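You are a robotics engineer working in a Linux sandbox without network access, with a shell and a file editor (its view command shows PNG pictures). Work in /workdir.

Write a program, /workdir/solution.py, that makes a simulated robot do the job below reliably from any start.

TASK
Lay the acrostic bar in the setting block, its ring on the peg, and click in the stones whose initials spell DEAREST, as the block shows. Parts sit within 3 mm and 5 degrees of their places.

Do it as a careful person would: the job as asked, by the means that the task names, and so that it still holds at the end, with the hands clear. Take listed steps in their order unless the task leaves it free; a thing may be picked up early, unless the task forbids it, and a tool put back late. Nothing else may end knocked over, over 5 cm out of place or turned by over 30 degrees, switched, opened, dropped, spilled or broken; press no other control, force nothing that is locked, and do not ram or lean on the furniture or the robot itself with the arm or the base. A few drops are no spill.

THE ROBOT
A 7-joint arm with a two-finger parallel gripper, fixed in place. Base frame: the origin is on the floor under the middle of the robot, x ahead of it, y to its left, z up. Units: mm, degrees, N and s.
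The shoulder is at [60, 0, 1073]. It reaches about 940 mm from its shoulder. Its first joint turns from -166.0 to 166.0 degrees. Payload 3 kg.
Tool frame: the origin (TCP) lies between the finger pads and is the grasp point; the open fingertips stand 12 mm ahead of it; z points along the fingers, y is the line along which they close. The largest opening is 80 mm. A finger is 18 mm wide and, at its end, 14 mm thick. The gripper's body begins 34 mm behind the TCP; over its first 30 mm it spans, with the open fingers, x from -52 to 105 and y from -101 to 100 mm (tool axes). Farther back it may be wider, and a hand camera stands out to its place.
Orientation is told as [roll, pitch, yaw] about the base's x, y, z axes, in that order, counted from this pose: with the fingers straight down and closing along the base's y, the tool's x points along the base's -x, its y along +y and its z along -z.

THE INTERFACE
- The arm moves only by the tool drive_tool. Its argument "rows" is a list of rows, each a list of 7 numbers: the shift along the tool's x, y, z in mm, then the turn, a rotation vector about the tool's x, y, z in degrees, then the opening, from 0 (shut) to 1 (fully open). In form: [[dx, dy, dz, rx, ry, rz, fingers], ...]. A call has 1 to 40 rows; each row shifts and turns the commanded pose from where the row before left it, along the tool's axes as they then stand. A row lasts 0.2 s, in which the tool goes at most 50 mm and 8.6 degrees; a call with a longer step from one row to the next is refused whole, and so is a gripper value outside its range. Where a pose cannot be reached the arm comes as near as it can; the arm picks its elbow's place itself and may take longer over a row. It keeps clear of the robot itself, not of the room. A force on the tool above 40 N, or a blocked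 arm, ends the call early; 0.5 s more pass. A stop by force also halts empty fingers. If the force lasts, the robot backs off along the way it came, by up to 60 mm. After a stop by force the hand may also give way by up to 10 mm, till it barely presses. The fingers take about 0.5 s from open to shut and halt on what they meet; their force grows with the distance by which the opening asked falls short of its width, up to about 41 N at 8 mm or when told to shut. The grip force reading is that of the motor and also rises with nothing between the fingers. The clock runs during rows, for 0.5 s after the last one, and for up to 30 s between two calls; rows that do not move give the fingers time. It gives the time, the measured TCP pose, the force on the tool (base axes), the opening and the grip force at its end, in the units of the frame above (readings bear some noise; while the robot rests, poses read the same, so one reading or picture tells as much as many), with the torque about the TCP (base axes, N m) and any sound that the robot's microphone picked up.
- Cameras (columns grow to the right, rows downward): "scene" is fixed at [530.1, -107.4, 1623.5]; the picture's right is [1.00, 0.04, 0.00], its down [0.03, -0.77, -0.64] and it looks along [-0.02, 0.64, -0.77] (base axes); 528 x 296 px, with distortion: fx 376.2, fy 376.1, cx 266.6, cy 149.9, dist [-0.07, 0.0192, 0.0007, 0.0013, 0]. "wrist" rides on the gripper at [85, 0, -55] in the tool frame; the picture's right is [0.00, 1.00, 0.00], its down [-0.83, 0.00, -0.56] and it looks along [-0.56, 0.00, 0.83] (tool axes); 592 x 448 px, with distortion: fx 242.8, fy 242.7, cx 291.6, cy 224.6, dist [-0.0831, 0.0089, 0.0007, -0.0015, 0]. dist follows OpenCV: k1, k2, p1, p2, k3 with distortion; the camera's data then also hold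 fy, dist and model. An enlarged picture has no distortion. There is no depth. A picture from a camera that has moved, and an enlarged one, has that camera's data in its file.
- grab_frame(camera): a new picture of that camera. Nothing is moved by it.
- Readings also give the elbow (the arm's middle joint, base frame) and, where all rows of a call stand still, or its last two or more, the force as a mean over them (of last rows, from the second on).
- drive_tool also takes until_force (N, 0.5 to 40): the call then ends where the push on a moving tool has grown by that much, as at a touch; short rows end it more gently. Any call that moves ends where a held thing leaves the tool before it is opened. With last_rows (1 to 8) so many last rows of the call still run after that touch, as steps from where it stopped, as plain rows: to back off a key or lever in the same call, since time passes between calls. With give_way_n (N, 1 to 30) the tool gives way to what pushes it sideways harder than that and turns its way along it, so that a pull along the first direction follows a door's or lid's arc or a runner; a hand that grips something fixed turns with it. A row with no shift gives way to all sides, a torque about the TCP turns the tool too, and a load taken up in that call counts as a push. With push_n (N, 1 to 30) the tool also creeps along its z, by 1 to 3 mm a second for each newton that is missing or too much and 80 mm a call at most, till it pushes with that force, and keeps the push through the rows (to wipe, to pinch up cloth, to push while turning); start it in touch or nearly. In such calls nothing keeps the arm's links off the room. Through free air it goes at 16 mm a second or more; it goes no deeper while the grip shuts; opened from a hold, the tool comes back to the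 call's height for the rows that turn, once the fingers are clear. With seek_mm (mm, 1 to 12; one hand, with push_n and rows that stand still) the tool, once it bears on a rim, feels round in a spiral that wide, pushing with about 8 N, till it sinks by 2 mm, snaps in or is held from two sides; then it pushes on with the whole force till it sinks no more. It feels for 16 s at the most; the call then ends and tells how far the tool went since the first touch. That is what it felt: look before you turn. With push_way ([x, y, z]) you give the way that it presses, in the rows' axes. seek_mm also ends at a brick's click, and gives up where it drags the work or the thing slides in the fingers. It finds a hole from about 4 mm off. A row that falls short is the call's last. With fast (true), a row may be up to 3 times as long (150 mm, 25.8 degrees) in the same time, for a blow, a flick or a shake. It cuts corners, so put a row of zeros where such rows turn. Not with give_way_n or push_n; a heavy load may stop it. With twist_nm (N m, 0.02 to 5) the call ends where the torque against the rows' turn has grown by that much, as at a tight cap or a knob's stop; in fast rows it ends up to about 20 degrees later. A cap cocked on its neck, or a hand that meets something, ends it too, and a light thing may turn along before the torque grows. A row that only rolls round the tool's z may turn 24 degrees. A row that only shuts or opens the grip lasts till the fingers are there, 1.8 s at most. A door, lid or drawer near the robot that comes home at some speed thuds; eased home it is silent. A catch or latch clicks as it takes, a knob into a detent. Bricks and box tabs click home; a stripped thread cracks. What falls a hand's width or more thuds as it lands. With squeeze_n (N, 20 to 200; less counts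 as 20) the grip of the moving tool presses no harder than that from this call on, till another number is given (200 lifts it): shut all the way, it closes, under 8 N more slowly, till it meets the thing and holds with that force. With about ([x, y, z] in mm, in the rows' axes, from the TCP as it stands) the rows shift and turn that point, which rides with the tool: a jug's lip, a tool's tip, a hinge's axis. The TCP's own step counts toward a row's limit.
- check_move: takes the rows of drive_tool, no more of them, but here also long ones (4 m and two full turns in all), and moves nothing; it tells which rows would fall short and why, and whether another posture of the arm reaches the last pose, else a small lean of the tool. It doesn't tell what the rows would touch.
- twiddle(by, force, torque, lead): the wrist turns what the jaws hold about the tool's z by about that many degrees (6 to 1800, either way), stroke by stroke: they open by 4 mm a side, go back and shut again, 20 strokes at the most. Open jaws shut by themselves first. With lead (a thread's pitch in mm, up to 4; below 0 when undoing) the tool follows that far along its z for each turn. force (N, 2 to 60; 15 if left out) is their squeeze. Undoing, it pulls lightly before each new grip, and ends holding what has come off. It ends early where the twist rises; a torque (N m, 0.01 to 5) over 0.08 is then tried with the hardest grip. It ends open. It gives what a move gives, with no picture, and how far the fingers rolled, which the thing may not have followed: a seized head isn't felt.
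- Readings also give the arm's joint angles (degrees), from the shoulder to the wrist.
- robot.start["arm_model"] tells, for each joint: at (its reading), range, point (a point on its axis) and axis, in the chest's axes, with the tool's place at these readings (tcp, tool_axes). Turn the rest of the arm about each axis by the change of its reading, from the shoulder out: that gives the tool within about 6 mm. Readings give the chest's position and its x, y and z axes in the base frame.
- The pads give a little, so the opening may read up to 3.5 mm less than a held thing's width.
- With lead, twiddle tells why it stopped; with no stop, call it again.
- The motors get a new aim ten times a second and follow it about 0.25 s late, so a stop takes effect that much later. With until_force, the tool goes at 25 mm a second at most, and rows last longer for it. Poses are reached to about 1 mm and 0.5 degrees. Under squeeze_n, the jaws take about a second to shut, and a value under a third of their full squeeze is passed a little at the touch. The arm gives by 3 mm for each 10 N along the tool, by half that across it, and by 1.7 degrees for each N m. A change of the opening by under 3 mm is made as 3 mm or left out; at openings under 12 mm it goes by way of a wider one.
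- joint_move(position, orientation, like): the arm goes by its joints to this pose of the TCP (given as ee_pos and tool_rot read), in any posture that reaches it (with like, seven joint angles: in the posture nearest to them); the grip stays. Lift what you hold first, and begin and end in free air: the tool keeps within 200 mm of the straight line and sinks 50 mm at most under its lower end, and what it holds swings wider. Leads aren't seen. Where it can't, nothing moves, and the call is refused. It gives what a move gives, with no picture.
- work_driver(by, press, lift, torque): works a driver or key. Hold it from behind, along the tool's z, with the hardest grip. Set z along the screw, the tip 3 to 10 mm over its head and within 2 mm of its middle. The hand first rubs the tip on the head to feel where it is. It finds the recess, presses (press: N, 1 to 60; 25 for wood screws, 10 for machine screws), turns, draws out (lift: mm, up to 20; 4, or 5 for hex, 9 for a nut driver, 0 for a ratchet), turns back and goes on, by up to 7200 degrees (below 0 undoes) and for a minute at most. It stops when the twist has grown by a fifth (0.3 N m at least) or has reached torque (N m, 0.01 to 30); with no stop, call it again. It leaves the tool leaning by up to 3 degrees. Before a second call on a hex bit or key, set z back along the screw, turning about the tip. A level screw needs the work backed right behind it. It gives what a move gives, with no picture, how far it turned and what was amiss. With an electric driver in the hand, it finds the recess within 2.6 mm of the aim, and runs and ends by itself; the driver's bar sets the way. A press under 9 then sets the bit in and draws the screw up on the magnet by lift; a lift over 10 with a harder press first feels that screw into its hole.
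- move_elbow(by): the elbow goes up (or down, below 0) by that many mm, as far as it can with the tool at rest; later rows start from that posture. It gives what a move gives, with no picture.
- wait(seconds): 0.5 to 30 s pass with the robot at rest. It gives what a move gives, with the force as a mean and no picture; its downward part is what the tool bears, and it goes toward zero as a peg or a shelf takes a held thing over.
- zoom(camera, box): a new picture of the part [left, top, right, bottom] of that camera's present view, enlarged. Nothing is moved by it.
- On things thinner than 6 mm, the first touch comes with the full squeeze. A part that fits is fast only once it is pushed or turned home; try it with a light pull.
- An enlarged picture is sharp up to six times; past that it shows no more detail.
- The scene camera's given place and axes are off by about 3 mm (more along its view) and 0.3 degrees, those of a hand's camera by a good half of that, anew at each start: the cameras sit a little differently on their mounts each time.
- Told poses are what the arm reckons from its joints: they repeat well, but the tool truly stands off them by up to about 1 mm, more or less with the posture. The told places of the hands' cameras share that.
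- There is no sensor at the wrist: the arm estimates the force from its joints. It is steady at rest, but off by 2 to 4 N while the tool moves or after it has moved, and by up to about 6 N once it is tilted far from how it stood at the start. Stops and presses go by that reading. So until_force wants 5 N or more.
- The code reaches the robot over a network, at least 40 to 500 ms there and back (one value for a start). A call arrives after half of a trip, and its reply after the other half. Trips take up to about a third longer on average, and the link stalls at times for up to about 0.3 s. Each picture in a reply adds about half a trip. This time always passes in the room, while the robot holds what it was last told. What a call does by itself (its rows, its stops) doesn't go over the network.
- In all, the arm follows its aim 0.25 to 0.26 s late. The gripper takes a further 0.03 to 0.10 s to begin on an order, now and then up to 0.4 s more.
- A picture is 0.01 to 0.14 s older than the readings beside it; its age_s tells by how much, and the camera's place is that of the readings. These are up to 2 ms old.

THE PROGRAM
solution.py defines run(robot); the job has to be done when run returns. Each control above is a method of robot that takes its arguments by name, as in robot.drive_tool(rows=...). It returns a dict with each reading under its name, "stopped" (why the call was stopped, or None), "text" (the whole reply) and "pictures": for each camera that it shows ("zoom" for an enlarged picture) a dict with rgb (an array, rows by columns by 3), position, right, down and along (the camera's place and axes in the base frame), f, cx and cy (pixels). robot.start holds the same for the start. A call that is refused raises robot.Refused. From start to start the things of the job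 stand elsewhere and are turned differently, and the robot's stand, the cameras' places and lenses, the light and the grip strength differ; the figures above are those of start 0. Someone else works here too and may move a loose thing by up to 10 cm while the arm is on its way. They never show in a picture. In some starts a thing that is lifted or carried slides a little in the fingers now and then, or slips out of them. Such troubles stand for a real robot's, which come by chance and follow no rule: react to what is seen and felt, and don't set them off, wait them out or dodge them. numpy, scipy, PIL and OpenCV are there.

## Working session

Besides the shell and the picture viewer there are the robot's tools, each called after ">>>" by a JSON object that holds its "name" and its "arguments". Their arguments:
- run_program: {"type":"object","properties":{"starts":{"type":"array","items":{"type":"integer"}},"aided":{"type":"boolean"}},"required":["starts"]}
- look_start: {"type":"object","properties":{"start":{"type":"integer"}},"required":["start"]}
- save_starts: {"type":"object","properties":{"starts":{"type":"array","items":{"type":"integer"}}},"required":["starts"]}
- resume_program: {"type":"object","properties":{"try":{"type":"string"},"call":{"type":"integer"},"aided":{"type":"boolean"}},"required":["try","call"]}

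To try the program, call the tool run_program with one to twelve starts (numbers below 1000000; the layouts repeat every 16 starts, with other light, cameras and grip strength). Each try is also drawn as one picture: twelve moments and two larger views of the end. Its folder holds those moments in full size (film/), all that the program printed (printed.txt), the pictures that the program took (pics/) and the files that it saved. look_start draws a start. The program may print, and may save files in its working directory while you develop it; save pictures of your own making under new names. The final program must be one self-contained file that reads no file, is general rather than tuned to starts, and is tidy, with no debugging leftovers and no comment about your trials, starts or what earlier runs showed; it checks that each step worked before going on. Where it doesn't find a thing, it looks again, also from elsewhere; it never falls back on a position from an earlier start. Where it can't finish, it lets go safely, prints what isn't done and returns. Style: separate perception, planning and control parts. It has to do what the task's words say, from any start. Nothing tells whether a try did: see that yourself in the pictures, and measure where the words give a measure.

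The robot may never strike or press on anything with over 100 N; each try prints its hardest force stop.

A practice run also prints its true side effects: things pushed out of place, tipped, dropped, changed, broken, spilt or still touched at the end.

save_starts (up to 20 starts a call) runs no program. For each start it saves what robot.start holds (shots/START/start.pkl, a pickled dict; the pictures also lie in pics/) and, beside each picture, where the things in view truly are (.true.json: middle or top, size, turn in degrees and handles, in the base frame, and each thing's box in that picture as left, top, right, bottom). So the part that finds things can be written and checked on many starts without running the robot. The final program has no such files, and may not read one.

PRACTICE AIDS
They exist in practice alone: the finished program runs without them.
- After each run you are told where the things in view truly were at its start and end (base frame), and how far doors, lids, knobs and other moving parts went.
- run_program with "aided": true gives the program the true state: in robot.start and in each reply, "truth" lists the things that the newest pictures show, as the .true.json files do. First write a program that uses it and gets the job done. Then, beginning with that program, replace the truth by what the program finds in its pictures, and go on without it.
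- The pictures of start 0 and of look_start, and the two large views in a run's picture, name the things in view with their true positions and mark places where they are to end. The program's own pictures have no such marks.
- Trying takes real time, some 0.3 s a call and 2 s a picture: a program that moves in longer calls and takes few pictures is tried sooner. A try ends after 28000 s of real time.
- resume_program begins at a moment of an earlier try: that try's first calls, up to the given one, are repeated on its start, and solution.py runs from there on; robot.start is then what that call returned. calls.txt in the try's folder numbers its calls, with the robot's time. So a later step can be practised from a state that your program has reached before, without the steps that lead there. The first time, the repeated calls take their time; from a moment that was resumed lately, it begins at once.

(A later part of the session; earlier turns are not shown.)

>>> {"name": "run_program", "arguments": {"starts": [244,245,246,247,248,249,250,251,252,253,254,255]}}

```text
start 244: the program ran to its end; ended at 431 s after 255 calls; force stops 0; side effects: none; picture: runs/023_start244/film.png
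truly, at the start (base frame, mm): acrostic bar middle [377.0, 536.0, 774.0], turned -44.0 degrees; sapphire stone middle [281.0, 647.0, 769.0], turned 17.0 degrees; emerald stone middle [475.0, 424.0, 769.0], turned -69.0 degrees; ruby stone middle [521.0, 412.0, 769.0], turned 52.0 degrees; topaz stone middle [495.0, 298.0, 769.0], turned 20.0 degrees; diamond stone middle [240.0, 691.0, 769.0], turned 71.0 degrees; emerald stone middle [581.0, 355.0, 769.0], turned 73.0 degrees; amethyst stone middle [534.0, 333.0, 769.0], turned -168.0 degrees; stone stand middle [377.0, 448.0, 765.0], turned -45.0 degrees; coral stone middle [431.0, 400.0, 774.0], turned -45.0 degrees; jet stone middle [304.0, 528.0, 774.0], turned -45.0 degrees; bar rest middle [384.0, 530.0, 765.0], turned -44.0 degrees; setting block middle [477.0, 548.0, 773.0], turned -45.0 degrees
truly, at the end (base frame, mm): acrostic bar middle [483.0, 560.0, 781.0], turned -45.0 degrees; sapphire stone middle [522.0, 521.0, 788.0], turned -20.0 degrees; emerald stone middle [506.0, 537.0, 788.0], turned -86.0 degrees; ruby stone middle [490.0, 553.0, 788.0], turned 46.0 degrees; topaz stone middle [539.0, 504.0, 788.0], turned 23.0 degrees; diamond stone middle [441.0, 602.0, 788.0], turned 39.0 degrees; emerald stone middle [457.0, 586.0, 788.0], turned 76.0 degrees; amethyst stone middle [473.0, 569.0, 788.0], turned 109.0 degrees; stone stand middle [377.0, 448.0, 765.0], turned -45.0 degrees; coral stone middle [431.0, 400.0, 774.0], turned -45.0 degrees; jet stone middle [304.0, 528.0, 774.0], turned -45.0 degrees; bar rest middle [384.0, 530.0, 765.0], turned -44.0 degrees; setting block middle [477.0, 548.0, 773.0], turned -45.0 degrees
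truly, parts that move: punch drawer slides from 0 (shut) to 135 (open) mm: 0 at the start, 0 to 0 on the way, 0 at the end
Setback: the stone is not where it was
The bar is laid and spells DEAREST.

start 245: the program ran to its end; ended at 381 s after 215 calls; force stops 0; side effects: none; picture: runs/023_start245/film.png
truly, at the start (base frame, mm): acrostic bar middle [540.0, 388.0, 774.0], turned -44.0 degrees; sapphire stone middle [453.0, 496.0, 769.0], turned -42.0 degrees; emerald stone middle [711.0, 324.0, 769.0], turned -110.0 degrees; ruby stone middle [728.0, 250.0, 769.0], turned 146.0 degrees; topaz stone middle [389.0, 561.0, 769.0], turned 6.0 degrees; diamond stone middle [303.0, 544.0, 769.0], turned -79.0 degrees; emerald stone middle [683.0, 169.0, 769.0], turned -6.0 degrees; amethyst stone middle [614.0, 274.0, 769.0], turned 37.0 degrees; coral stone middle [537.0, 294.0, 774.0], turned -45.0 degrees
truly, at the end (base frame, mm): acrostic bar middle [590.0, 453.0, 781.0], turned -45.0 degrees; sapphire stone middle [629.0, 414.0, 788.0], turned -65.0 degrees; emerald stone middle [613.0, 430.0, 788.0], turned -44.0 degrees; ruby stone middle [596.0, 447.0, 788.0], turned 157.0 degrees; topaz stone middle [645.0, 398.0, 788.0], turned -28.0 degrees; diamond stone middle [547.0, 495.0, 788.0], turned -112.0 degrees; emerald stone middle [564.0, 479.0, 788.0], turned 7.0 degrees; amethyst stone middle [580.0, 463.0, 788.0], turned -22.0 degrees; coral stone middle [537.0, 294.0, 774.0], turned -45.0 degrees
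truly, parts that move: punch drawer slides from 0 (shut) to 135 (open) mm: 0 at the start, 0 to 0 on the way, 0 at the end; punch lever turns from -18 (shut) to 8 (open) degrees: -18 at the start, -18 to -18 on the way, -18 at the end; punch ram slides from -18 (shut) to 8 (open) mm: -17.6 at the start, -17.6 to -17.6 on the way, -17.6 at the end
The bar is laid and spells DEAREST.

start 246: the program ran to its end; ended at 344 s after 200 calls; force stops 0; side effects: none; picture: runs/023_start246/film.png
truly, at the start (base frame, mm): acrostic bar middle [603.0, 434.0, 774.0], turned -43.0 degrees; sapphire stone middle [562.0, 570.0, 769.0], turned 104.0 degrees; emerald stone middle [606.0, 321.0, 768.0], turned 7.0 degrees; ruby stone middle [526.0, 533.0, 769.0], turned -48.0 degrees; topaz stone middle [561.0, 655.0, 769.0], turned -166.0 degrees; diamond stone middle [834.0, 314.0, 769.0], turned 129.0 degrees; emerald stone middle [706.0, 360.0, 769.0], turned -103.0 degrees; amethyst stone middle [749.0, 230.0, 769.0], turned 20.0 degrees; jet stone middle [516.0, 457.0, 774.0], turned -45.0 degrees; stone stand middle [589.0, 377.0, 765.0], turned -45.0 degrees; coral stone middle [643.0, 330.0, 774.0], turned -45.0 degrees; bar rest middle [610.0, 428.0, 765.0], turned -43.0 degrees; setting block middle [689.0, 477.0, 773.0], turned -45.0 degrees
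truly, at the end (base frame, mm): acrostic bar middle [696.0, 489.0, 781.0], turned -45.0 degrees; sapphire stone middle [735.0, 450.0, 788.0], turned 95.0 degrees; emerald stone middle [670.0, 515.0, 788.0], turned 117.0 degrees; ruby stone middle [702.0, 482.0, 788.0], turned -52.0 degrees; topaz stone middle [751.0, 433.0, 788.0], turned 154.0 degrees; diamond stone middle [654.0, 531.0, 788.0], turned 103.0 degrees; emerald stone middle [719.0, 466.0, 788.0], turned -72.0 degrees; amethyst stone middle [686.0, 498.0, 788.0], turned 45.0 degrees; jet stone middle [516.0, 457.0, 774.0], turned -45.0 degrees; stone stand middle [589.0, 377.0, 765.0], turned -45.0 degrees; coral stone middle [643.0, 330.0, 774.0], turned -45.0 degrees; bar rest middle [610.0, 428.0, 765.0], turned -43.0 degrees; setting block middle [690.0, 477.0, 773.0], turned -45.0 degrees
truly, parts that move: punch drawer slides from 0 (shut) to 135 (open) mm: 0 at the start, 0 to 0 on the way, 0 at the end; punch lever turns from -18 (shut) to 8 (open) degrees: -18 at the start, -18 to -18 on the way, -18 at the end; punch ram slides from -18 (shut) to 8 (open) mm: -17.6 at the start, -17.6 to -17.6 on the way, -17.6 at the end
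The bar is laid and spells DEAREST.

start 247: the program ran to its end; ended at 430 s after 230 calls; force stops 0; side effects: none; picture: runs/023_start247/film.png
truly, at the start (base frame, mm): acrostic bar middle [569.0, 573.0, 774.0], turned -47.0 degrees; sapphire stone middle [391.0, 733.0, 769.0], turned 19.0 degrees; emerald stone middle [695.0, 450.0, 769.0], turned -50.0 degrees; ruby stone middle [828.0, 441.0, 769.0], turned -159.0 degrees; topaz stone middle [720.0, 370.0, 769.0], turned 21.0 degrees; diamond stone middle [425.0, 553.0, 769.0], turned 58.0 degrees; emerald stone middle [721.0, 516.0, 769.0], turned -60.0 degrees; amethyst stone middle [520.0, 751.0, 769.0], turned -47.0 degrees; jet stone middle [450.0, 602.0, 774.0], turned -44.0 degrees; stone stand middle [524.0, 523.0, 765.0], turned -44.0 degrees; coral stone middle [579.0, 476.0, 774.0], turned -44.0 degrees; bar rest middle [576.0, 566.0, 765.0], turned -47.0 degrees
truly, at the end (base frame, mm): acrostic bar middle [625.0, 630.0, 781.0], turned -45.0 degrees; sapphire stone middle [664.0, 591.0, 788.0], turned -3.0 degrees; emerald stone middle [599.0, 656.0, 788.0], turned -41.0 degrees; ruby stone middle [632.0, 623.0, 788.0], turned 163.0 degrees; topaz stone middle [681.0, 575.0, 788.0], turned 41.0 degrees; diamond stone middle [583.0, 672.0, 788.0], turned -43.0 degrees; emerald stone middle [648.0, 607.0, 788.0], turned -89.0 degrees; amethyst stone middle [615.0, 639.0, 788.0], turned -93.0 degrees; jet stone middle [450.0, 602.0, 774.0], turned -44.0 degrees; stone stand middle [524.0, 523.0, 765.0], turned -44.0 degrees; coral stone middle [579.0, 476.0, 774.0], turned -44.0 degrees; bar rest middle [576.0, 566.0, 765.0], turned -47.0 degrees
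truly, parts that move: punch drawer slides from 0 (shut) to 135 (open) mm: 0 at the start, 0 to 0 on the way, 0 at the end; punch lever turns from -18 (shut) to 8 (open) degrees: -18 at the start, -18 to -18 on the way, -18 at the end; punch ram slides from -18 (shut) to 8 (open) mm: -17.6 at the start, -17.6 to -17.6 on the way, -17.6 at the end
The bar is laid and spells DEAREST.

start 248: the program ran to its end; ended at 342 s after 191 calls; force stops 0; side effects: none; picture: runs/023_start248/film.png
truly, at the start (base frame, mm): acrostic bar middle [496.0, 579.0, 774.0], turned -46.0 degrees; sapphire stone middle [280.0, 711.0, 769.0], turned 139.0 degrees; emerald stone middle [267.0, 663.0, 769.0], turned -43.0 degrees; ruby stone middle [680.0, 449.0, 769.0], turned 96.0 degrees; topaz stone middle [609.0, 448.0, 769.0], turned -175.0 degrees; diamond stone middle [400.0, 739.0, 769.0], turned 127.0 degrees; emerald stone middle [424.0, 469.0, 769.0], turned -5.0 degrees; amethyst stone middle [340.0, 715.0, 769.0], turned -166.0 degrees; coral stone middle [502.0, 471.0, 774.0], turned -45.0 degrees; stone stand middle [447.0, 518.0, 765.0], turned -45.0 degrees; bar rest middle [503.0, 573.0, 765.0], turned -46.0 degrees; jet stone middle [375.0, 598.0, 774.0], turned -45.0 degrees; setting block middle [548.0, 619.0, 773.0], turned -45.0 degrees
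truly, at the end (base frame, mm): acrostic bar middle [554.0, 631.0, 781.0], turned -45.0 degrees; sapphire stone middle [593.0, 592.0, 788.0], turned 117.0 degrees; emerald stone middle [528.0, 656.0, 788.0], turned -61.0 degrees; ruby stone middle [560.0, 624.0, 788.0], turned 104.0 degrees; topaz stone middle [609.0, 575.0, 788.0], turned -170.0 degrees; diamond stone middle [511.0, 673.0, 788.0], turned 101.0 degrees; emerald stone middle [577.0, 608.0, 788.0], turned -3.0 degrees; amethyst stone middle [544.0, 640.0, 788.0], turned 178.0 degrees; coral stone middle [502.0, 471.0, 774.0], turned -45.0 degrees; stone stand middle [447.0, 518.0, 765.0], turned -45.0 degrees; bar rest middle [503.0, 572.0, 765.0], turned -46.0 degrees; jet stone middle [375.0, 598.0, 774.0], turned -45.0 degrees; setting block middle [548.0, 619.0, 773.0], turned -45.0 degrees
truly, parts that move: punch drawer slides from 0 (shut) to 135 (open) mm: 0 at the start, 0 to 0 on the way, 0 at the end
The bar is laid and spells DEAREST.

start 249: the program ran to its end; ended at 206 s after 144 calls; force stops 1, the hardest at 40 N; side effects: none; picture: runs/023_start249/film.png
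truly, at the start (base frame, mm): acrostic bar middle [550.0, 505.0, 774.0], turned -37.0 degrees; sapphire stone middle [461.0, 594.0, 769.0], turned 160.0 degrees; emerald stone middle [391.0, 651.0, 769.0], turned 57.0 degrees; ruby stone middle [569.0, 346.0, 769.0], turned -133.0 degrees; topaz stone middle [729.0, 437.0, 769.0], turned 81.0 degrees; diamond stone middle [761.0, 412.0, 769.0], turned 177.0 degrees; emerald stone middle [705.0, 285.0, 769.0], turned 149.0 degrees; amethyst stone middle [669.0, 369.0, 769.0], turned -120.0 degrees
truly, at the end (base frame, mm): acrostic bar middle [589.0, 532.0, 763.0], turned -52.0 degrees; sapphire stone middle [461.0, 594.0, 769.0], turned 160.0 degrees; emerald stone middle [391.0, 651.0, 769.0], turned 57.0 degrees; ruby stone middle [569.0, 346.0, 769.0], turned -133.0 degrees; topaz stone middle [729.0, 437.0, 769.0], turned 81.0 degrees; diamond stone middle [761.0, 412.0, 769.0], turned 177.0 degrees; emerald stone middle [705.0, 285.0, 769.0], turned 149.0 degrees; amethyst stone middle [669.0, 369.0, 769.0], turned -120.0 degrees
truly, parts that move: punch drawer slides from 0 (shut) to 135 (open) mm: 0 at the start, 0 to 0 on the way, 0 at the end
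Setback: stopped in row 9: the held thing left the tool; the commanded pose is now the measured one
Setback: the bar does not lie in its bed
Setback: the bar does not lie in its bed
Setback: the block is out of reach
Not done: the bar is not laid; no stone is set.

start 250: the program ran to its end; ended at 438 s after 243 calls; force stops 0; side effects: none; picture: runs/023_start250/film.png
truly, at the start (base frame, mm): acrostic bar middle [525.0, 381.0, 774.0], turned -46.0 degrees; sapphire stone middle [673.0, 239.0, 769.0], turned 25.0 degrees; emerald stone middle [577.0, 235.0, 769.0], turned 154.0 degrees; ruby stone middle [391.0, 555.0, 769.0], turned 61.0 degrees; topaz stone middle [419.0, 615.0, 769.0], turned -144.0 degrees; diamond stone middle [390.0, 372.0, 769.0], turned -164.0 degrees; emerald stone middle [623.0, 263.0, 769.0], turned 23.0 degrees; amethyst stone middle [541.0, 218.0, 769.0], turned -140.0 degrees; jet stone middle [375.0, 457.0, 774.0], turned -45.0 degrees; stone stand middle [448.0, 377.0, 765.0], turned -45.0 degrees; coral stone middle [502.0, 330.0, 774.0], turned -45.0 degrees; bar rest middle [531.0, 374.0, 765.0], turned -46.0 degrees; setting block middle [548.0, 477.0, 773.0], turned -45.0 degrees
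truly, at the end (base frame, mm): acrostic bar middle [554.0, 489.0, 781.0], turned -45.0 degrees; sapphire stone middle [593.0, 450.0, 788.0], turned -108.0 degrees; emerald stone middle [528.0, 515.0, 788.0], turned 146.0 degrees; ruby stone middle [561.0, 482.0, 788.0], turned 32.0 degrees; topaz stone middle [610.0, 433.0, 788.0], turned -177.0 degrees; diamond stone middle [512.0, 531.0, 788.0], turned 155.0 degrees; emerald stone middle [577.0, 466.0, 788.0], turned 27.0 degrees; amethyst stone middle [545.0, 498.0, 788.0], turned -117.0 degrees; jet stone middle [375.0, 457.0, 774.0], turned -45.0 degrees; stone stand middle [448.0, 377.0, 765.0], turned -45.0 degrees; coral stone middle [502.0, 330.0, 774.0], turned -45.0 degrees; bar rest middle [532.0, 375.0, 765.0], turned -46.0 degrees; setting block middle [548.0, 477.0, 773.0], turned -45.0 degrees
truly, parts that move: punch drawer slides from 0 (shut) to 135 (open) mm: 0 at the start, 0 to 0 on the way, 0 at the end; punch lever turns from -18 (shut) to 8 (open) degrees: -18 at the start, -18 to -18 on the way, -18 at the end; punch ram slides from -18 (shut) to 8 (open) mm: -17.6 at the start, -17.6 to -17.6 on the way, -17.6 at the end
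Setback: stopped in row 16: the held thing left the tool; the commanded pose is now the measured one
The bar is laid and spells DEAREST.

start 251: the program ran to its end; ended at 364 s after 195 calls; force stops 0; side effects: none; picture: runs/023_start251/film.png
truly, at the start (base frame, mm): acrostic bar middle [586.0, 466.0, 774.0], turned -51.0 degrees; sapphire stone middle [571.0, 354.0, 769.0], turned 98.0 degrees; emerald stone middle [740.0, 386.0, 769.0], turned 118.0 degrees; ruby stone middle [531.0, 592.0, 769.0], turned -53.0 degrees; topaz stone middle [567.0, 631.0, 769.0], turned -45.0 degrees; diamond stone middle [737.0, 272.0, 769.0], turned -133.0 degrees; emerald stone middle [470.0, 652.0, 769.0], turned -4.0 degrees; amethyst stone middle [501.0, 410.0, 769.0], turned -128.0 degrees
truly, at the end (base frame, mm): acrostic bar middle [660.0, 524.0, 781.0], turned -45.0 degrees; sapphire stone middle [699.0, 485.0, 788.0], turned 174.0 degrees; emerald stone middle [634.0, 550.0, 788.0], turned 131.0 degrees; ruby stone middle [667.0, 517.0, 788.0], turned -60.0 degrees; topaz stone middle [716.0, 469.0, 788.0], turned -73.0 degrees; diamond stone middle [618.0, 566.0, 788.0], turned -99.0 degrees; emerald stone middle [683.0, 501.0, 788.0], turned -24.0 degrees; amethyst stone middle [650.0, 534.0, 788.0], turned 174.0 degrees
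truly, parts that move: punch drawer slides from 0 (shut) to 135 (open) mm: 0 at the start, 0 to 0 on the way, 0 at the end; punch lever turns from -18 (shut) to 8 (open) degrees: -18 at the start, -18 to -18 on the way, -18 at the end; punch ram slides from -18 (shut) to 8 (open) mm: -17.6 at the start, -17.6 to -17.6 on the way, -17.6 at the end
The bar is laid and spells DEAREST.

start 252: the program ran to its end; ended at 567 s after 253 calls; force stops 0; side effects: none; picture: runs/023_start252/film.png
truly, at the start (base frame, mm): acrostic bar middle [753.0, -154.0, 774.0], turned -88.0 degrees; sapphire stone middle [739.0, 112.0, 769.0], turned 48.0 degrees; emerald stone middle [789.0, -295.0, 769.0], turned 41.0 degrees; ruby stone middle [626.0, -149.0, 769.0], turned -178.0 degrees; topaz stone middle [819.0, 64.0, 769.0], turned -156.0 degrees; diamond stone middle [726.0, -340.0, 769.0], turned -123.0 degrees; emerald stone middle [776.0, 12.0, 769.0], turned 168.0 degrees; amethyst stone middle [651.0, -273.0, 769.0], turned -16.0 degrees; jet stone middle [688.0, -42.0, 774.0], turned -90.0 degrees; stone stand middle [683.0, -150.0, 765.0], turned -90.0 degrees; coral stone middle [688.0, -222.0, 774.0], turned -90.0 degrees; bar rest middle [753.0, -163.0, 765.0], turned -88.0 degrees; setting block middle [825.0, -150.0, 773.0], turned -90.0 degrees
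truly, at the end (base frame, mm): acrostic bar middle [838.0, -146.0, 781.0], turned -90.0 degrees; sapphire stone middle [838.0, -201.0, 788.0], turned 45.0 degrees; emerald stone middle [838.0, -109.0, 788.0], turned 43.0 degrees; ruby stone middle [838.0, -155.0, 788.0], turned -170.0 degrees; topaz stone middle [838.0, -224.0, 788.0], turned 112.0 degrees; diamond stone middle [838.0, -86.0, 788.0], turned -101.0 degrees; emerald stone middle [838.0, -178.0, 788.0], turned 168.0 degrees; amethyst stone middle [838.0, -132.0, 788.0], turned -138.0 degrees; jet stone middle [688.0, -42.0, 774.0], turned -90.0 degrees; stone stand middle [683.0, -150.0, 765.0], turned -90.0 degrees; coral stone middle [688.0, -222.0, 774.0], turned -90.0 degrees; bar rest middle [753.0, -163.0, 765.0], turned -88.0 degrees; setting block middle [825.0, -150.0, 773.0], turned -90.0 degrees
truly, parts that move: punch drawer slides from 0 (shut) to 135 (open) mm: 0 at the start, 0 to 0 on the way, 0 at the end; punch lever turns from -18 (shut) to 8 (open) degrees: -18 at the start, -18 to -18 on the way, -18 at the end; punch ram slides from -18 (shut) to 8 (open) mm: -17.6 at the start, -17.6 to -17.6 on the way, -17.6 at the end
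Setback: stopped in row 26: the held thing left the tool; the commanded pose is now the measured one
Setback: stopped in row 12: the held thing left the tool; the commanded pose is now the measured one
The bar is laid and spells DEAREST.

start 253: the program ran to its end; ended at 330 s after 192 calls; force stops 3, the hardest at 40 N; side effects: none; picture: runs/023_start253/film.png
truly, at the start (base frame, mm): acrostic bar middle [418.0, 587.0, 774.0], turned -44.0 degrees; sapphire stone middle [354.0, 490.0, 769.0], turned 77.0 degrees; emerald stone middle [610.0, 398.0, 769.0], turned -44.0 degrees; ruby stone middle [423.0, 420.0, 769.0], turned -70.0 degrees; topaz stone middle [337.0, 711.0, 769.0], turned 107.0 degrees; diamond stone middle [262.0, 651.0, 769.0], turned 65.0 degrees; emerald stone middle [678.0, 429.0, 769.0], turned 78.0 degrees; amethyst stone middle [612.0, 458.0, 769.0], turned -147.0 degrees; jet stone middle [339.0, 563.0, 774.0], turned -45.0 degrees; stone stand middle [412.0, 483.0, 765.0], turned -45.0 degrees; coral stone middle [467.0, 436.0, 774.0], turned -45.0 degrees
truly, at the end (base frame, mm): acrostic bar middle [519.0, 595.0, 781.0], turned -45.0 degrees; sapphire stone middle [558.0, 556.0, 788.0], turned 11.0 degrees; emerald stone middle [542.0, 572.0, 788.0], turned -53.0 degrees; ruby stone middle [525.0, 588.0, 788.0], turned -129.0 degrees; topaz stone middle [574.0, 540.0, 788.0], turned 76.0 degrees; diamond stone middle [476.0, 637.0, 788.0], turned 40.0 degrees; emerald stone middle [493.0, 621.0, 788.0], turned 79.0 degrees; amethyst stone middle [509.0, 605.0, 788.0], turned -154.0 degrees; jet stone middle [339.0, 563.0, 774.0], turned -45.0 degrees; stone stand middle [412.0, 483.0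, 765.0], turned -45.0 degrees; coral stone middle [467.0, 436.0, 774.0], turned -45.0 degrees
truly, parts that move: punch drawer slides from 0 (shut) to 135 (open) mm: 0 at the start, 0 to 0 on the way, 0 at the end; punch lever turns from -18 (shut) to 8 (open) degrees: -18 at the start, -18 to -18 on the way, -18 at the end; punch ram slides from -18 (shut) to 8 (open) mm: -17.6 at the start, -17.6 to -17.6 on the way, -17.6 at the end
The bar is laid and spells DEAREST.

start 254: the program ran to its end; ended at 367 s after 195 calls; force stops 0; side effects: none; picture: runs/023_start254/film.png
truly, at the start (base frame, mm): acrostic bar middle [482.0, 505.0, 774.0], turned -46.0 degrees; sapphire stone middle [603.0, 285.0, 769.0], turned 142.0 degrees; emerald stone middle [402.0, 428.0, 769.0], turned 141.0 degrees; ruby stone middle [676.0, 393.0, 769.0], turned 62.0 degrees; topaz stone middle [708.0, 315.0, 769.0], turned 68.0 degrees; diamond stone middle [702.0, 421.0, 769.0], turned 60.0 degrees; emerald stone middle [377.0, 607.0, 769.0], turned 135.0 degrees; amethyst stone middle [641.0, 328.0, 769.0], turned 18.0 degrees; jet stone middle [375.0, 528.0, 774.0], turned -45.0 degrees; stone stand middle [447.0, 448.0, 765.0], turned -45.0 degrees; bar rest middle [488.0, 499.0, 765.0], turned -46.0 degrees; coral stone middle [502.0, 400.0, 774.0], turned -45.0 degrees
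truly, at the end (base frame, mm): acrostic bar middle [554.0, 560.0, 781.0], turned -45.0 degrees; sapphire stone middle [593.0, 521.0, 788.0], turned 142.0 degrees; emerald stone middle [528.0, 586.0, 788.0], turned 94.0 degrees; ruby stone middle [561.0, 553.0, 788.0], turned 65.0 degrees; topaz stone middle [609.0, 505.0, 788.0], turned 72.0 degrees; diamond stone middle [512.0, 602.0, 788.0], turned 33.0 degrees; emerald stone middle [577.0, 537.0, 788.0], turned 108.0 degrees; amethyst stone middle [544.0, 570.0, 788.0], turned 21.0 degrees; jet stone middle [375.0, 528.0, 774.0], turned -45.0 degrees; stone stand middle [447.0, 448.0, 765.0], turned -45.0 degrees; bar rest middle [489.0, 500.0, 765.0], turned -46.0 degrees; coral stone middle [502.0, 400.0, 774.0], turned -45.0 degrees
truly, parts that move: punch drawer slides from 0 (shut) to 135 (open) mm: 0 at the start, 0 to 0 on the way, 0 at the end; punch lever turns from -18 (shut) to 8 (open) degrees: -18 at the start, -18 to -18 on the way, -18 at the end; punch ram slides from -18 (shut) to 8 (open) mm: -17.6 at the start, -17.6 to -17.6 on the way, -17.6 at the end
The bar is laid and spells DEAREST.

start 255: the program ran to its end; ended at 427 s after 213 calls; force stops 1, the hardest at 40 N; side effects: none; picture: runs/023_start255/film.png
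truly, at the start (base frame, mm): acrostic bar middle [497.0, 503.0, 774.0], turned -47.0 degrees; sapphire stone middle [562.0, 390.0, 768.0], turned -89.0 degrees; emerald stone middle [343.0, 637.0, 769.0], turned 171.0 degrees; ruby stone middle [367.0, 593.0, 769.0], turned -50.0 degrees; topaz stone middle [636.0, 401.0, 769.0], turned 66.0 degrees; diamond stone middle [286.0, 694.0, 769.0], turned -39.0 degrees; emerald stone middle [598.0, 313.0, 769.0], turned 159.0 degrees; amethyst stone middle [474.0, 352.0, 769.0], turned 45.0 degrees; jet stone middle [375.0, 528.0, 774.0], turned -45.0 degrees; stone stand middle [447.0, 448.0, 765.0], turned -45.0 degrees; coral stone middle [502.0, 400.0, 774.0], turned -45.0 degrees; bar rest middle [503.0, 496.0, 765.0], turned -47.0 degrees; setting block middle [548.0, 548.0, 773.0], turned -45.0 degrees
truly, at the end (base frame, mm): acrostic bar middle [554.0, 560.0, 781.0], turned -45.0 degrees; sapphire stone middle [593.0, 521.0, 788.0], turned -60.0 degrees; emerald stone middle [577.0, 537.0, 788.0], turned 134.0 degrees; ruby stone middle [560.0, 553.0, 788.0], turned -97.0 degrees; topaz stone middle [609.0, 505.0, 788.0], turned 70.0 degrees; diamond stone middle [511.0, 602.0, 788.0], turned -69.0 degrees; emerald stone middle [528.0, 586.0, 788.0], turned 162.0 degrees; amethyst stone middle [544.0, 569.0, 788.0], turned 8.0 degrees; jet stone middle [375.0, 528.0, 774.0], turned -45.0 degrees; stone stand middle [447.0, 448.0, 765.0], turned -45.0 degrees; coral stone middle [502.0, 400.0, 774.0], turned -45.0 degrees; bar rest middle [503.0, 496.0, 765.0], turned -47.0 degrees; setting block middle [548.0, 548.0, 773.0], turned -45.0 degrees
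truly, parts that move: punch drawer slides from 0 (shut) to 135 (open) mm: 0 at the start, 0 to 0 on the way, 0 at the end; punch lever turns from -18 (shut) to 8 (open) degrees: -18 at the start, -18 to -18 on the way, -18 at the end; punch ram slides from -18 (shut) to 8 (open) mm: -17.6 at the start, -17.6 to -17.6 on the way, -17.6 at the end
The bar is laid and spells DEAREST.
```

```bash
cd /workdir/dev && sed -n '/^study bar/,$p' ../runs/023_start249/out.txt | cut -c1-250 | head -130
```

```text
study bar [550.36, 504.96, 774.29] -36.47 0.3 0.81 None
 #38 14  [545.9, 508.6, 814.1] [-0.1, 0.4, -36.2] w 36.4 0.1 F [-1.8, 1.2, -0.4] t 44.6 
 #39 zoom
bar hover [550.03, 505.53, 774.34] -36.68 0.3 0.72 36.0 [-15.0, 0.0, 7.4]
 #40 3 {'until_force': 8.0} [545.5, 508.9, 800.3] [-0.7, -0.1, -36.7] w 36.4 0.1 F [-1.6, 2.0, 0.1] t 46.0 
 #41 3 {'until_force': 8.0} [545.0, 509.4, 792.6] [-0.1, -0.1, -36.6] w 36.4 0.0 F [-1.6, 1.4, 1.7] t 47.2 
 #42 5 {'until_force': 8.0} [544.7, 509.3, 784.7] [-0.2, -0.1, -36.6] w 36.4 0.0 F [-0.9, 0.5, 1.2] t 48.8 
 #43 2  [545.2, 509.1, 784.9] [-0.4, 0.3, -36.6] w 23.4 35.3 F [-1.9, 0.8, 0.3] t 50.3 
 #44 13  [588.6, 540.1, 815.8] [-0.5, 0.2, -41.6] w 0.0 25.6 F [-1.5, 1.9, 1.6] t 52.8 ['stopped in row 9: the held thing left the tool; the commanded pose is now the measured one']
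SETBACK stopped in row 9: the held thing left the tool; the commanded pose is now the measured one 
 #45 40  [426.5, 705.3, 956.0] [0.0, 14.6, -141.2] w 79.9 0.0 F [-0.8, 2.1, 1.8] t 61.5 
 #46 2  [422.1, 710.0, 959.2] [-0.1, 15.0, -135.1] w 79.9 0.1 F [-0.2, 1.7, 0.0] t 62.4 
 #47 zoom
 #48 zoom
 #49 6  [542.4, 590.0, 959.1] [-0.2, 15.1, -135.2] w 79.9 0.2 F [-1.7, 3.9, -0.1] t 64.4 
 #50 zoom
 #51 zoom
 #52 6  [662.7, 470.5, 958.9] [0.3, 14.9, -134.8] w 79.9 0.1 F [0.0, 2.1, 1.8] t 66.5 
 #53 zoom
 #54 zoom
 #55 6  [782.5, 350.7, 959.1] [0.0, 14.9, -134.9] w 79.9 0.1 F [-0.8, 4.7, 2.3] t 68.6 
 #56 zoom
 #57 zoom
 #58 8  [758.0, 482.2, 958.6] [0.1, 14.8, -134.9] w 79.9 0.1 F [-0.1, 1.6, 0.9] t 71.1 
 #59 zoom
 #60 7  [666.6, 596.5, 959.3] [0.0, 15.4, -135.4] w 79.9 0.0 F [0.3, 2.4, -0.4] t 73.2 
 #61 zoom
 #62 8  [555.2, 691.0, 959.1] [0.1, 14.9, -134.9] w 79.9 0.0 F [-2.0, 2.5, 1.0] t 75.5 
 #63 zoom
stand [-3.39, -106.15, -8.0] -179.86 0.43 0.1
survey [('emerald', [-235.0, -69.0]), ('sapphire', [-145.0, -59.0]), (None, [11.0, -78.0]), (None, [-110.0, -118.0]), ('amethyst', [160.0, -72.0]), (None, [70.0, -117.0]), ('ruby', [106.0, -157.0]), (None, [191.0, 26.0]), (None, [156.0, 19.0]), ('eme
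 #64 29  [553.9, 498.4, 854.2] [0.2, 0.1, 44.9] w 79.9 0.0 F [-0.8, 1.4, 0.6] t 87.2 
 #65 zoom
study bar [576.01, 522.31, 762.9] -44.75 0.18 0.81 None
drag [525.6, 572.3, 766.03] [49.18, 36.88, 0.0] [66.25, 10.0, 0.0]
 #66 6  [523.3, 566.6, 816.2] [0.1, 10.0, 66.4] w 0.0 25.1 F [-1.9, 2.0, 1.0] t 90.1 
 #67 4 {'until_force': 8.0} [523.3, 567.1, 792.1] [0.1, 10.0, 66.3] w 0.0 25.2 F [-1.0, 2.0, 0.1] t 91.9 
 #68 3 {'until_force': 8.0} [523.2, 566.9, 785.6] [0.1, 10.0, 66.3] w 0.0 24.6 F [-2.2, 1.3, 0.6] t 93.0 
 #69 12 {'until_force': 8.0} [523.6, 567.4, 779.7] [0.1, 10.0, 66.3] w 0.0 25.0 F [0.0, 1.7, 0.0] t 95.5 ["stopped in row 9: the force on the tool changed by as much as was asked; the commanded pose now lies on the row's line, as far along as the too
 #70 40 {'push_n': 8.0, 'push_way': [-0.17364817766693033, -0.0017188129062887824, 0.9848062530646052]} [550.7, 590.2, 777.7] [-0.5, 9.8, 66.2] w 0.0 25.0 F [-5.7, -2.4, 8.2] t 103.3 ['out of reach, approached as far as the arm can: row 36 (row 36: t
 #71 24 {'push_n': 8.0, 'push_way': [-0.17364817766693033, -0.0017188129062887824, 0.9848062530646052]} [550.7, 590.2, 777.7] [-0.5, 9.9, 66.2] w 0.0 24.4 F [-6.6, -3.0, 7.2] t 104.3 ['out of reach, approached as far as the arm can: row 2 (row 2: the
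 #72 5  [553.2, 589.8, 798.8] [-0.5, 10.0, 66.2] w 0.0 24.6 F [-1.5, -0.2, 1.4] t 105.8 
 #73 9  [624.4, 544.9, 869.4] [0.2, 0.1, 45.0] w 79.6 0.1 F [-3.2, 4.7, -0.7] t 108.2 
 #74 zoom
bed view 0.2 [0.58, 0.51, -0.14]
 #75 31  [612.9, 534.3, 867.4] [0.0, 24.9, -135.3] w 79.6 0.1 F [-0.6, 3.3, -1.5] t 115.2 
 #76 zoom
bed view 0.2 [-0.08, 0.14, -0.05]
SETBACK the bar does not lie in its bed 
 #77 grab_frame
 #78 zoom
 #79 zoom
 #80 zoom
 #81 zoom
 #82 zoom
 #83 zoom
 #84 zoom
 #85 3  [589.5, 513.9, 905.4] [0.1, 34.4, -135.6] w 79.6 0.1 F [0.5, 1.8, -1.3] t 117.5 
 #86 zoom
 #87 4  [591.3, 519.7, 834.1] [0.2, 33.9, -135.6] w 79.6 0.0 F [-0.9, 3.8, -0.6] t 119.0 
 #88 zoom
 #89 5  [634.5, 561.3, 825.8] [-0.4, 9.7, -135.8] w 79.6 0.1 F [-1.0, 4.3, 0.4] t 120.7 
 #90 zoom
 #91 10  [548.8, 548.4, 862.9] [-0.2, 25.1, 179.3] w 79.6 0.0 F [1.4, 2.9, 0.4] t 123.5 
 #92 zoom
 #93 9  [610.3, 554.7, 863.3] [0.2, 14.9, 134.5] w 79.6 0.1 F [0.4, 3.3, 0.6] t 126.0 
 #94 zoom
 #95 13  [616.1, 536.9, 871.9] [-0.5, -8.0, 74.4] w 79.6 0.0 F [-2.9, 1.2, 1.1] t 129.4 
 #96 zoom
 #97 13  [565.4, 547.9, 866.1] [0.1, 0.1, -0.6] w 79.6 0.1 F [-1.1, 1.9, -0.1] t 132.7 
 #98 zoom
calib 6 [0.24, 0.47, 0.9] [619.26, 547.1, 778.52] -54.57 0.14
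 #99 8  [557.1, 490.8, 843.9] [0.1, -0.1, 45.4] w 79.6 0.0 F [-2.3, 3.6, 2.0] t 135.1 
 #100 zoom
study bar [580.21, 526.93, 763.07] -46.87 0.09 0.81 None
drag [531.68, 578.75, 766.12] [69.76, 47.72, 0.0] [160.13, 10.0, 0.0]
 #101 19  [536.5, 577.5, 814.8] [0.2, 10.1, 160.1] w 0.0 24.3 F [-0.6, 3.5, -0.3] t 140.5 
 #102 4 {'until_force': 8.0} [537.7, 576.5, 793.2] [0.1, 10.1, 160.1] w 0.0 23.1 F [-0.4, 3.7, 1.7] t 142.2 
 #103 3 {'until_force': 8.0} [537.4, 576.8, 785.3] [0.0, 9.6, 160.0] w 0.0 23.8 F [-0.3, 4.1, 1.5] t 143.4 
 #104 11 {'until_force': 8.0} [537.1, 577.3, 779.7] [-0.1, 10.0, 160.0] w 0.0 23.6 F [-6.1, -1.4, 17.1] t 145.5 ["stopped in row 8: the force on the tool changed by as much as was asked; the commanded pose now lies on the row's line, as far along as 
 #105 40 {'push_n': 8.0, 'push_way': [-0.17364817766693033, 0.0017188129062887824, 0.9848062530646052]} [561.9, 593.3, 779.7] [0.0, 9.9, 160.1] w 0.0 0.1 F [-0.1, 2.9, 3.6] t 152.5 ['stopped in row 33: the force on the tool passed its limit at 40 N (
 #106 5  [561.2, 594.1, 803.3] [-0.1, 10.0, 160.1] w 0.0 0.1 F [-2.0, 2.6, 1.3] t 154.1 
 #107 24  [639.6, 555.2, 869.6] [0.0, 0.0, 35.5] w 79.6 0.0 F [-2.1, 3.3, 2.1] t 159.6 
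 #108 zoom
bed view 0.21 [-0.68, -0.58, 0.07]
 #109 31  [626.3, 545.9, 866.0] [0.0, 25.0, -144.7] w 79.6 0.1 F [-0.1, 3.6, 0.5] t 166.7 
 #110 zoom
bed view 0.23 [-0.12, -1.34, -0.02]
SETBACK the bar does not lie in its bed 
 #111 grab_frame
 #112 zoom
 #113 zoom
 #114 zoom
 #115 zoom
 #116 zoom
 #117 zoom
 #118 zoom
 #119 4  [598.2, 522.2, 905.8] [-0.1, 34.0, -136.0] w 79.6 0.2 F [-0.6, 2.8, 0.1] t 169.1 
 #120 zoom
 #121 4  [600.1, 527.9, 834.9] [-0.1, 34.0, -135.5] w 79.6 0.1 F [0.1, 3.2, 0.7] t 170.7 
 #122 zoom
 #123 5  [642.8, 568.5, 825.6] [0.1, 10.1, -135.6] w 79.6 0.0 F [-2.0, 3.4, 1.6] t 172.4 
 #124 zoom
 #125 10  [557.1, 556.2, 862.0] [-0.3, 24.9, 179.2] w 79.6 0.1 F [1.8, 1.8, 2.2] t 175.1 
 #126 zoom
 #127 9  [619.5, 562.7, 863.7] [0.3, 15.2, 134.3] w 79.6 0.1 F [-0.6, 3.6, 1.5] t 177.7 
 #128 zoom
 #129 13  [623.8, 544.8, 870.5] [0.1, -8.1, 74.5] w 79.6 0.1 F [-0.2, 3.9, 1.3] t 181.0 
 #130 zoom
 #131 13  [573.0, 556.0, 867.1] [-0.2, -0.1, -0.6] w 79.6 0.1 F [-1.1, 2.6, 1.3] t 184.4 
 #132 zoom
calib 6 [-0.43, 0.18, 0.81] [627.35, 554.97, 778.69] -60.74 0.1
 #133 8  [559.2, 495.9, 843.7] [0.1, -0.2, 43.0] w 79.6 0.1 F [-1.7, 2.2, 0.4] t 186.7 
 #134 zoom
study bar [589.46, 531.92, 763.15] -52.13 0.37 0.75 None
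 #135 15  [573.8, 552.0, 814.5] [-0.1, 0.3, -52.0] w 27.4 0.2 F [-2.1, 2.6, -0.6] t 190.8 
 #136 zoom
bar hover [588.71, 532.11, 763.64] -52.29 0.31 0.78 27.0 [-35.0, 0.0, 7.4]
 #137 5 {'until_force': 8.0} [573.0, 552.7, 789.0] [0.4, 0.4, -52.4] w 27.4 0.0 F [-2.2, 1.0, 2.4] t 192.7 
 #138 3 {'until_force': 8.0} [573.0, 552.9, 782.1] [-0.1, 0.3, -52.4] w 27.4 0.0 F [-2.4, 1.4, 1.6] t 193.9 
 #139 5 {'until_force': 8.0} [573.0, 552.4, 774.1] [-0.1, 0.3, -52.4] w 27.4 0.2 F [-2.2, 1.0, 1.9] t 195.4 
 #140 2  [572.9, 552.4, 774.1] [-0.1, 0.4, -51.9] w 23.8 34.8 F [-2.2, 1.5, 1.4] t 196.6 
SETBACK the block is out of reach 
 #141 7 {'until_force': 8.0} [573.2, 552.5, 774.1] [-0.1, 0.4, -51.9] w 23.8 35.0 F [-2.7, 1.2, 1.9] t 197.9 ["stopped in row 3: the force on the tool changed by as much as was asked; the commanded pose now lies on the row's line, as far along as the
 #142 2  [572.3, 552.0, 774.0] [-0.1, 0.4, -51.9] w 29.5 0.1 F [-2.0, 1.8, 1.7] t 198.9 
 #143 5  [572.6, 552.0, 797.4] [-0.1, 0.4, -51.9] w 29.5 0.1 F [-4.2, 2.5, -0.2] t 200.5 
 #144 23  [493.1, -22.3, 1104.0] [0.2, -0.2, -0.2] w 29.5 0.1 F [-1.9, 3.3, 1.3] t 205.7 
```

View /workdir/runs/023_start249/film.png

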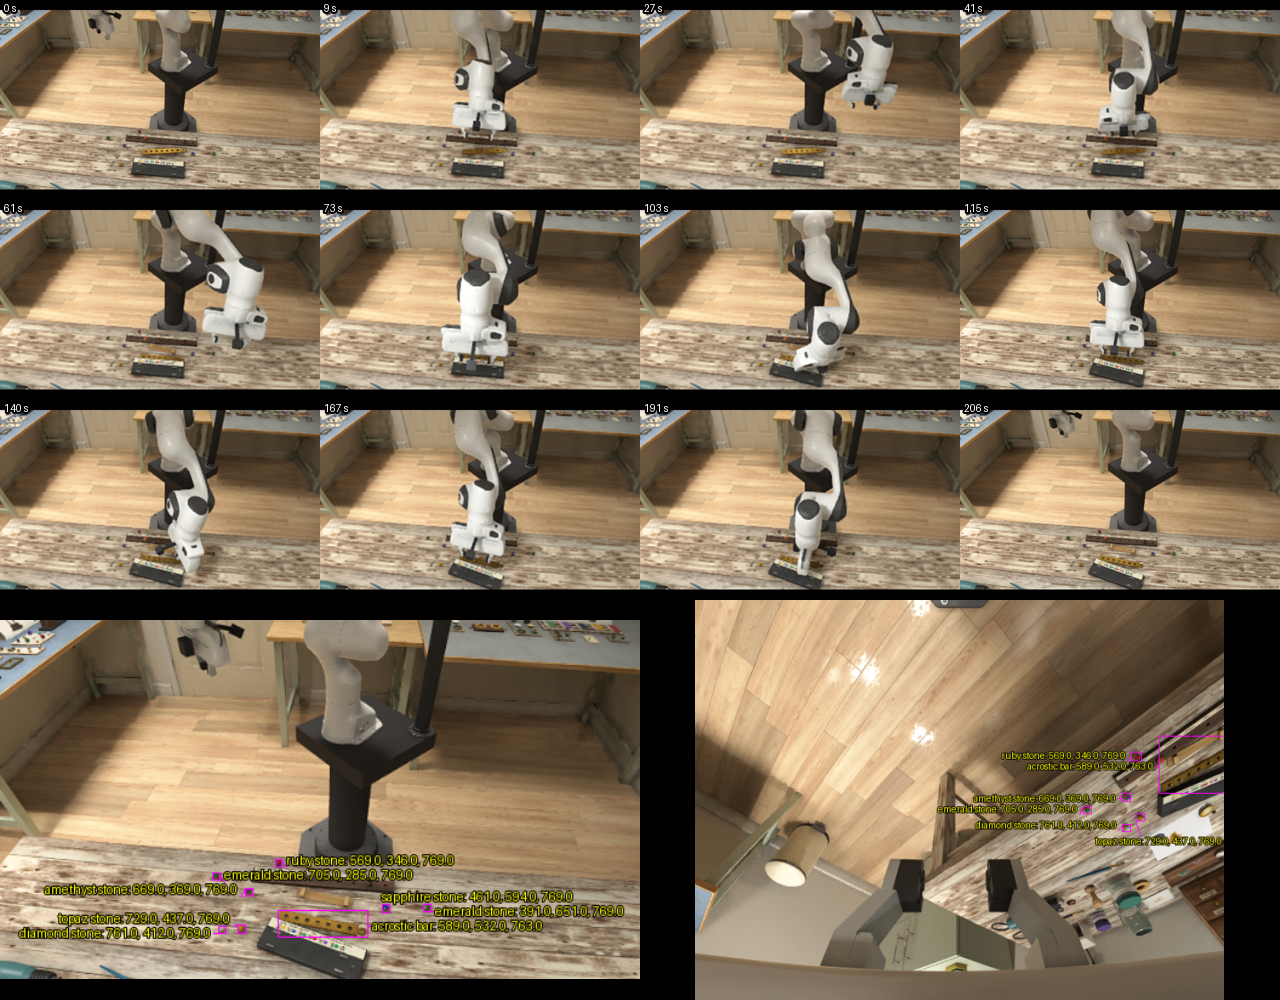

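```bash
cd /workdir/dev && for r in 023_start253 023_start255; do grep -B2 -A1 "its limit" ../runs/$r/out.txt | cut -c1-220; done
```

```text
 #84 3 {'until_force': 8.0} [678.1, 428.3, 789.1] [0.2, 4.9, 150.3] w 23.0 0.0 F [0.2, -2.1, -0.5] t 135.1 
 #85 6 {'until_force': 8.0} [678.3, 428.5, 779.0] [0.2, 4.9, 150.2] w 23.0 0.0 F [0.7, -2.0, 0.7] t 137.2 
 #86 2  [677.6, 427.7, 779.1] [-0.2, 4.9, 149.8] w 23.5 0.1 F [0.0, -2.5, -0.6] t 138.1 ['stopped in row 1: the force on the tool passed its limit at 40 N (the readings are from after the stop); the commanded pose is now
 #87 29  [494.2, 620.8, 822.6] [-0.2, 5.0, 153.1] w 13.3 38.2 F [0.2, -0.4, -1.0] t 144.7 
--
 #123 3 {'until_force': 8.0} [423.1, 418.6, 788.5] [0.2, 4.9, -140.0] w 22.8 0.1 F [0.3, -1.0, 0.1] t 202.2 
 #124 5 {'until_force': 8.0} [423.3, 419.3, 779.1] [-0.3, 5.2, -140.0] w 22.8 0.0 F [-1.7, -0.2, -1.0] t 203.9 
 #125 2  [423.0, 419.2, 780.1] [-0.3, 5.2, -140.0] w 13.6 38.4 F [-2.1, -2.1, 4.7] t 204.9 ['stopped in row 1: the force on the tool passed its limit at 40 N (the readings are from after the stop); the commanded pose is 
 #126 23  [525.7, 588.1, 821.5] [0.1, 5.2, 153.6] w 13.6 38.2 F [0.5, -0.8, -0.8] t 210.2 
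--
 #138 3 {'until_force': 8.0} [610.7, 397.4, 789.7] [0.0, 5.1, 160.0] w 22.5 0.1 F [0.2, -1.1, 0.4] t 227.9 
 #139 6 {'until_force': 8.0} [610.1, 397.5, 779.0] [0.0, 5.1, 160.0] w 22.5 0.0 F [-0.3, -1.5, -0.3] t 229.8 
 #140 2  [609.9, 397.7, 779.7] [0.1, 5.0, 160.0] w 13.1 38.0 F [-0.1, -1.4, 3.2] t 230.7 ['stopped in row 1: the force on the tool passed its limit at 40 N (the readings are from after the stop); the commanded pose is no
 #141 22  [542.4, 571.8, 822.3] [0.0, 5.1, 153.4] w 13.1 38.1 F [-0.3, -3.4, -1.1] t 235.9 
 #57 3 {'until_force': 8.0} [284.4, 692.9, 790.2] [-0.1, 5.1, -170.1] w 23.0 0.0 F [0.8, -0.2, -0.4] t 103.3 
 #58 6 {'until_force': 8.0} [285.1, 693.9, 779.6] [-0.1, 5.1, -170.1] w 23.0 0.0 F [-0.3, 1.8, 0.8] t 105.3 
 #59 2  [285.1, 693.7, 780.1] [0.0, 4.6, -170.1] w 13.6 35.1 F [-0.5, 0.1, 2.9] t 106.5 ['stopped in row 1: the force on the tool passed its limit at 40 N (the readings are from after the stop); the commanded pose is now
 #60 27  [510.5, 602.3, 821.2] [-0.1, 5.1, 162.6] w 13.6 34.9 F [-0.8, 1.2, 0.4] t 112.9 
```

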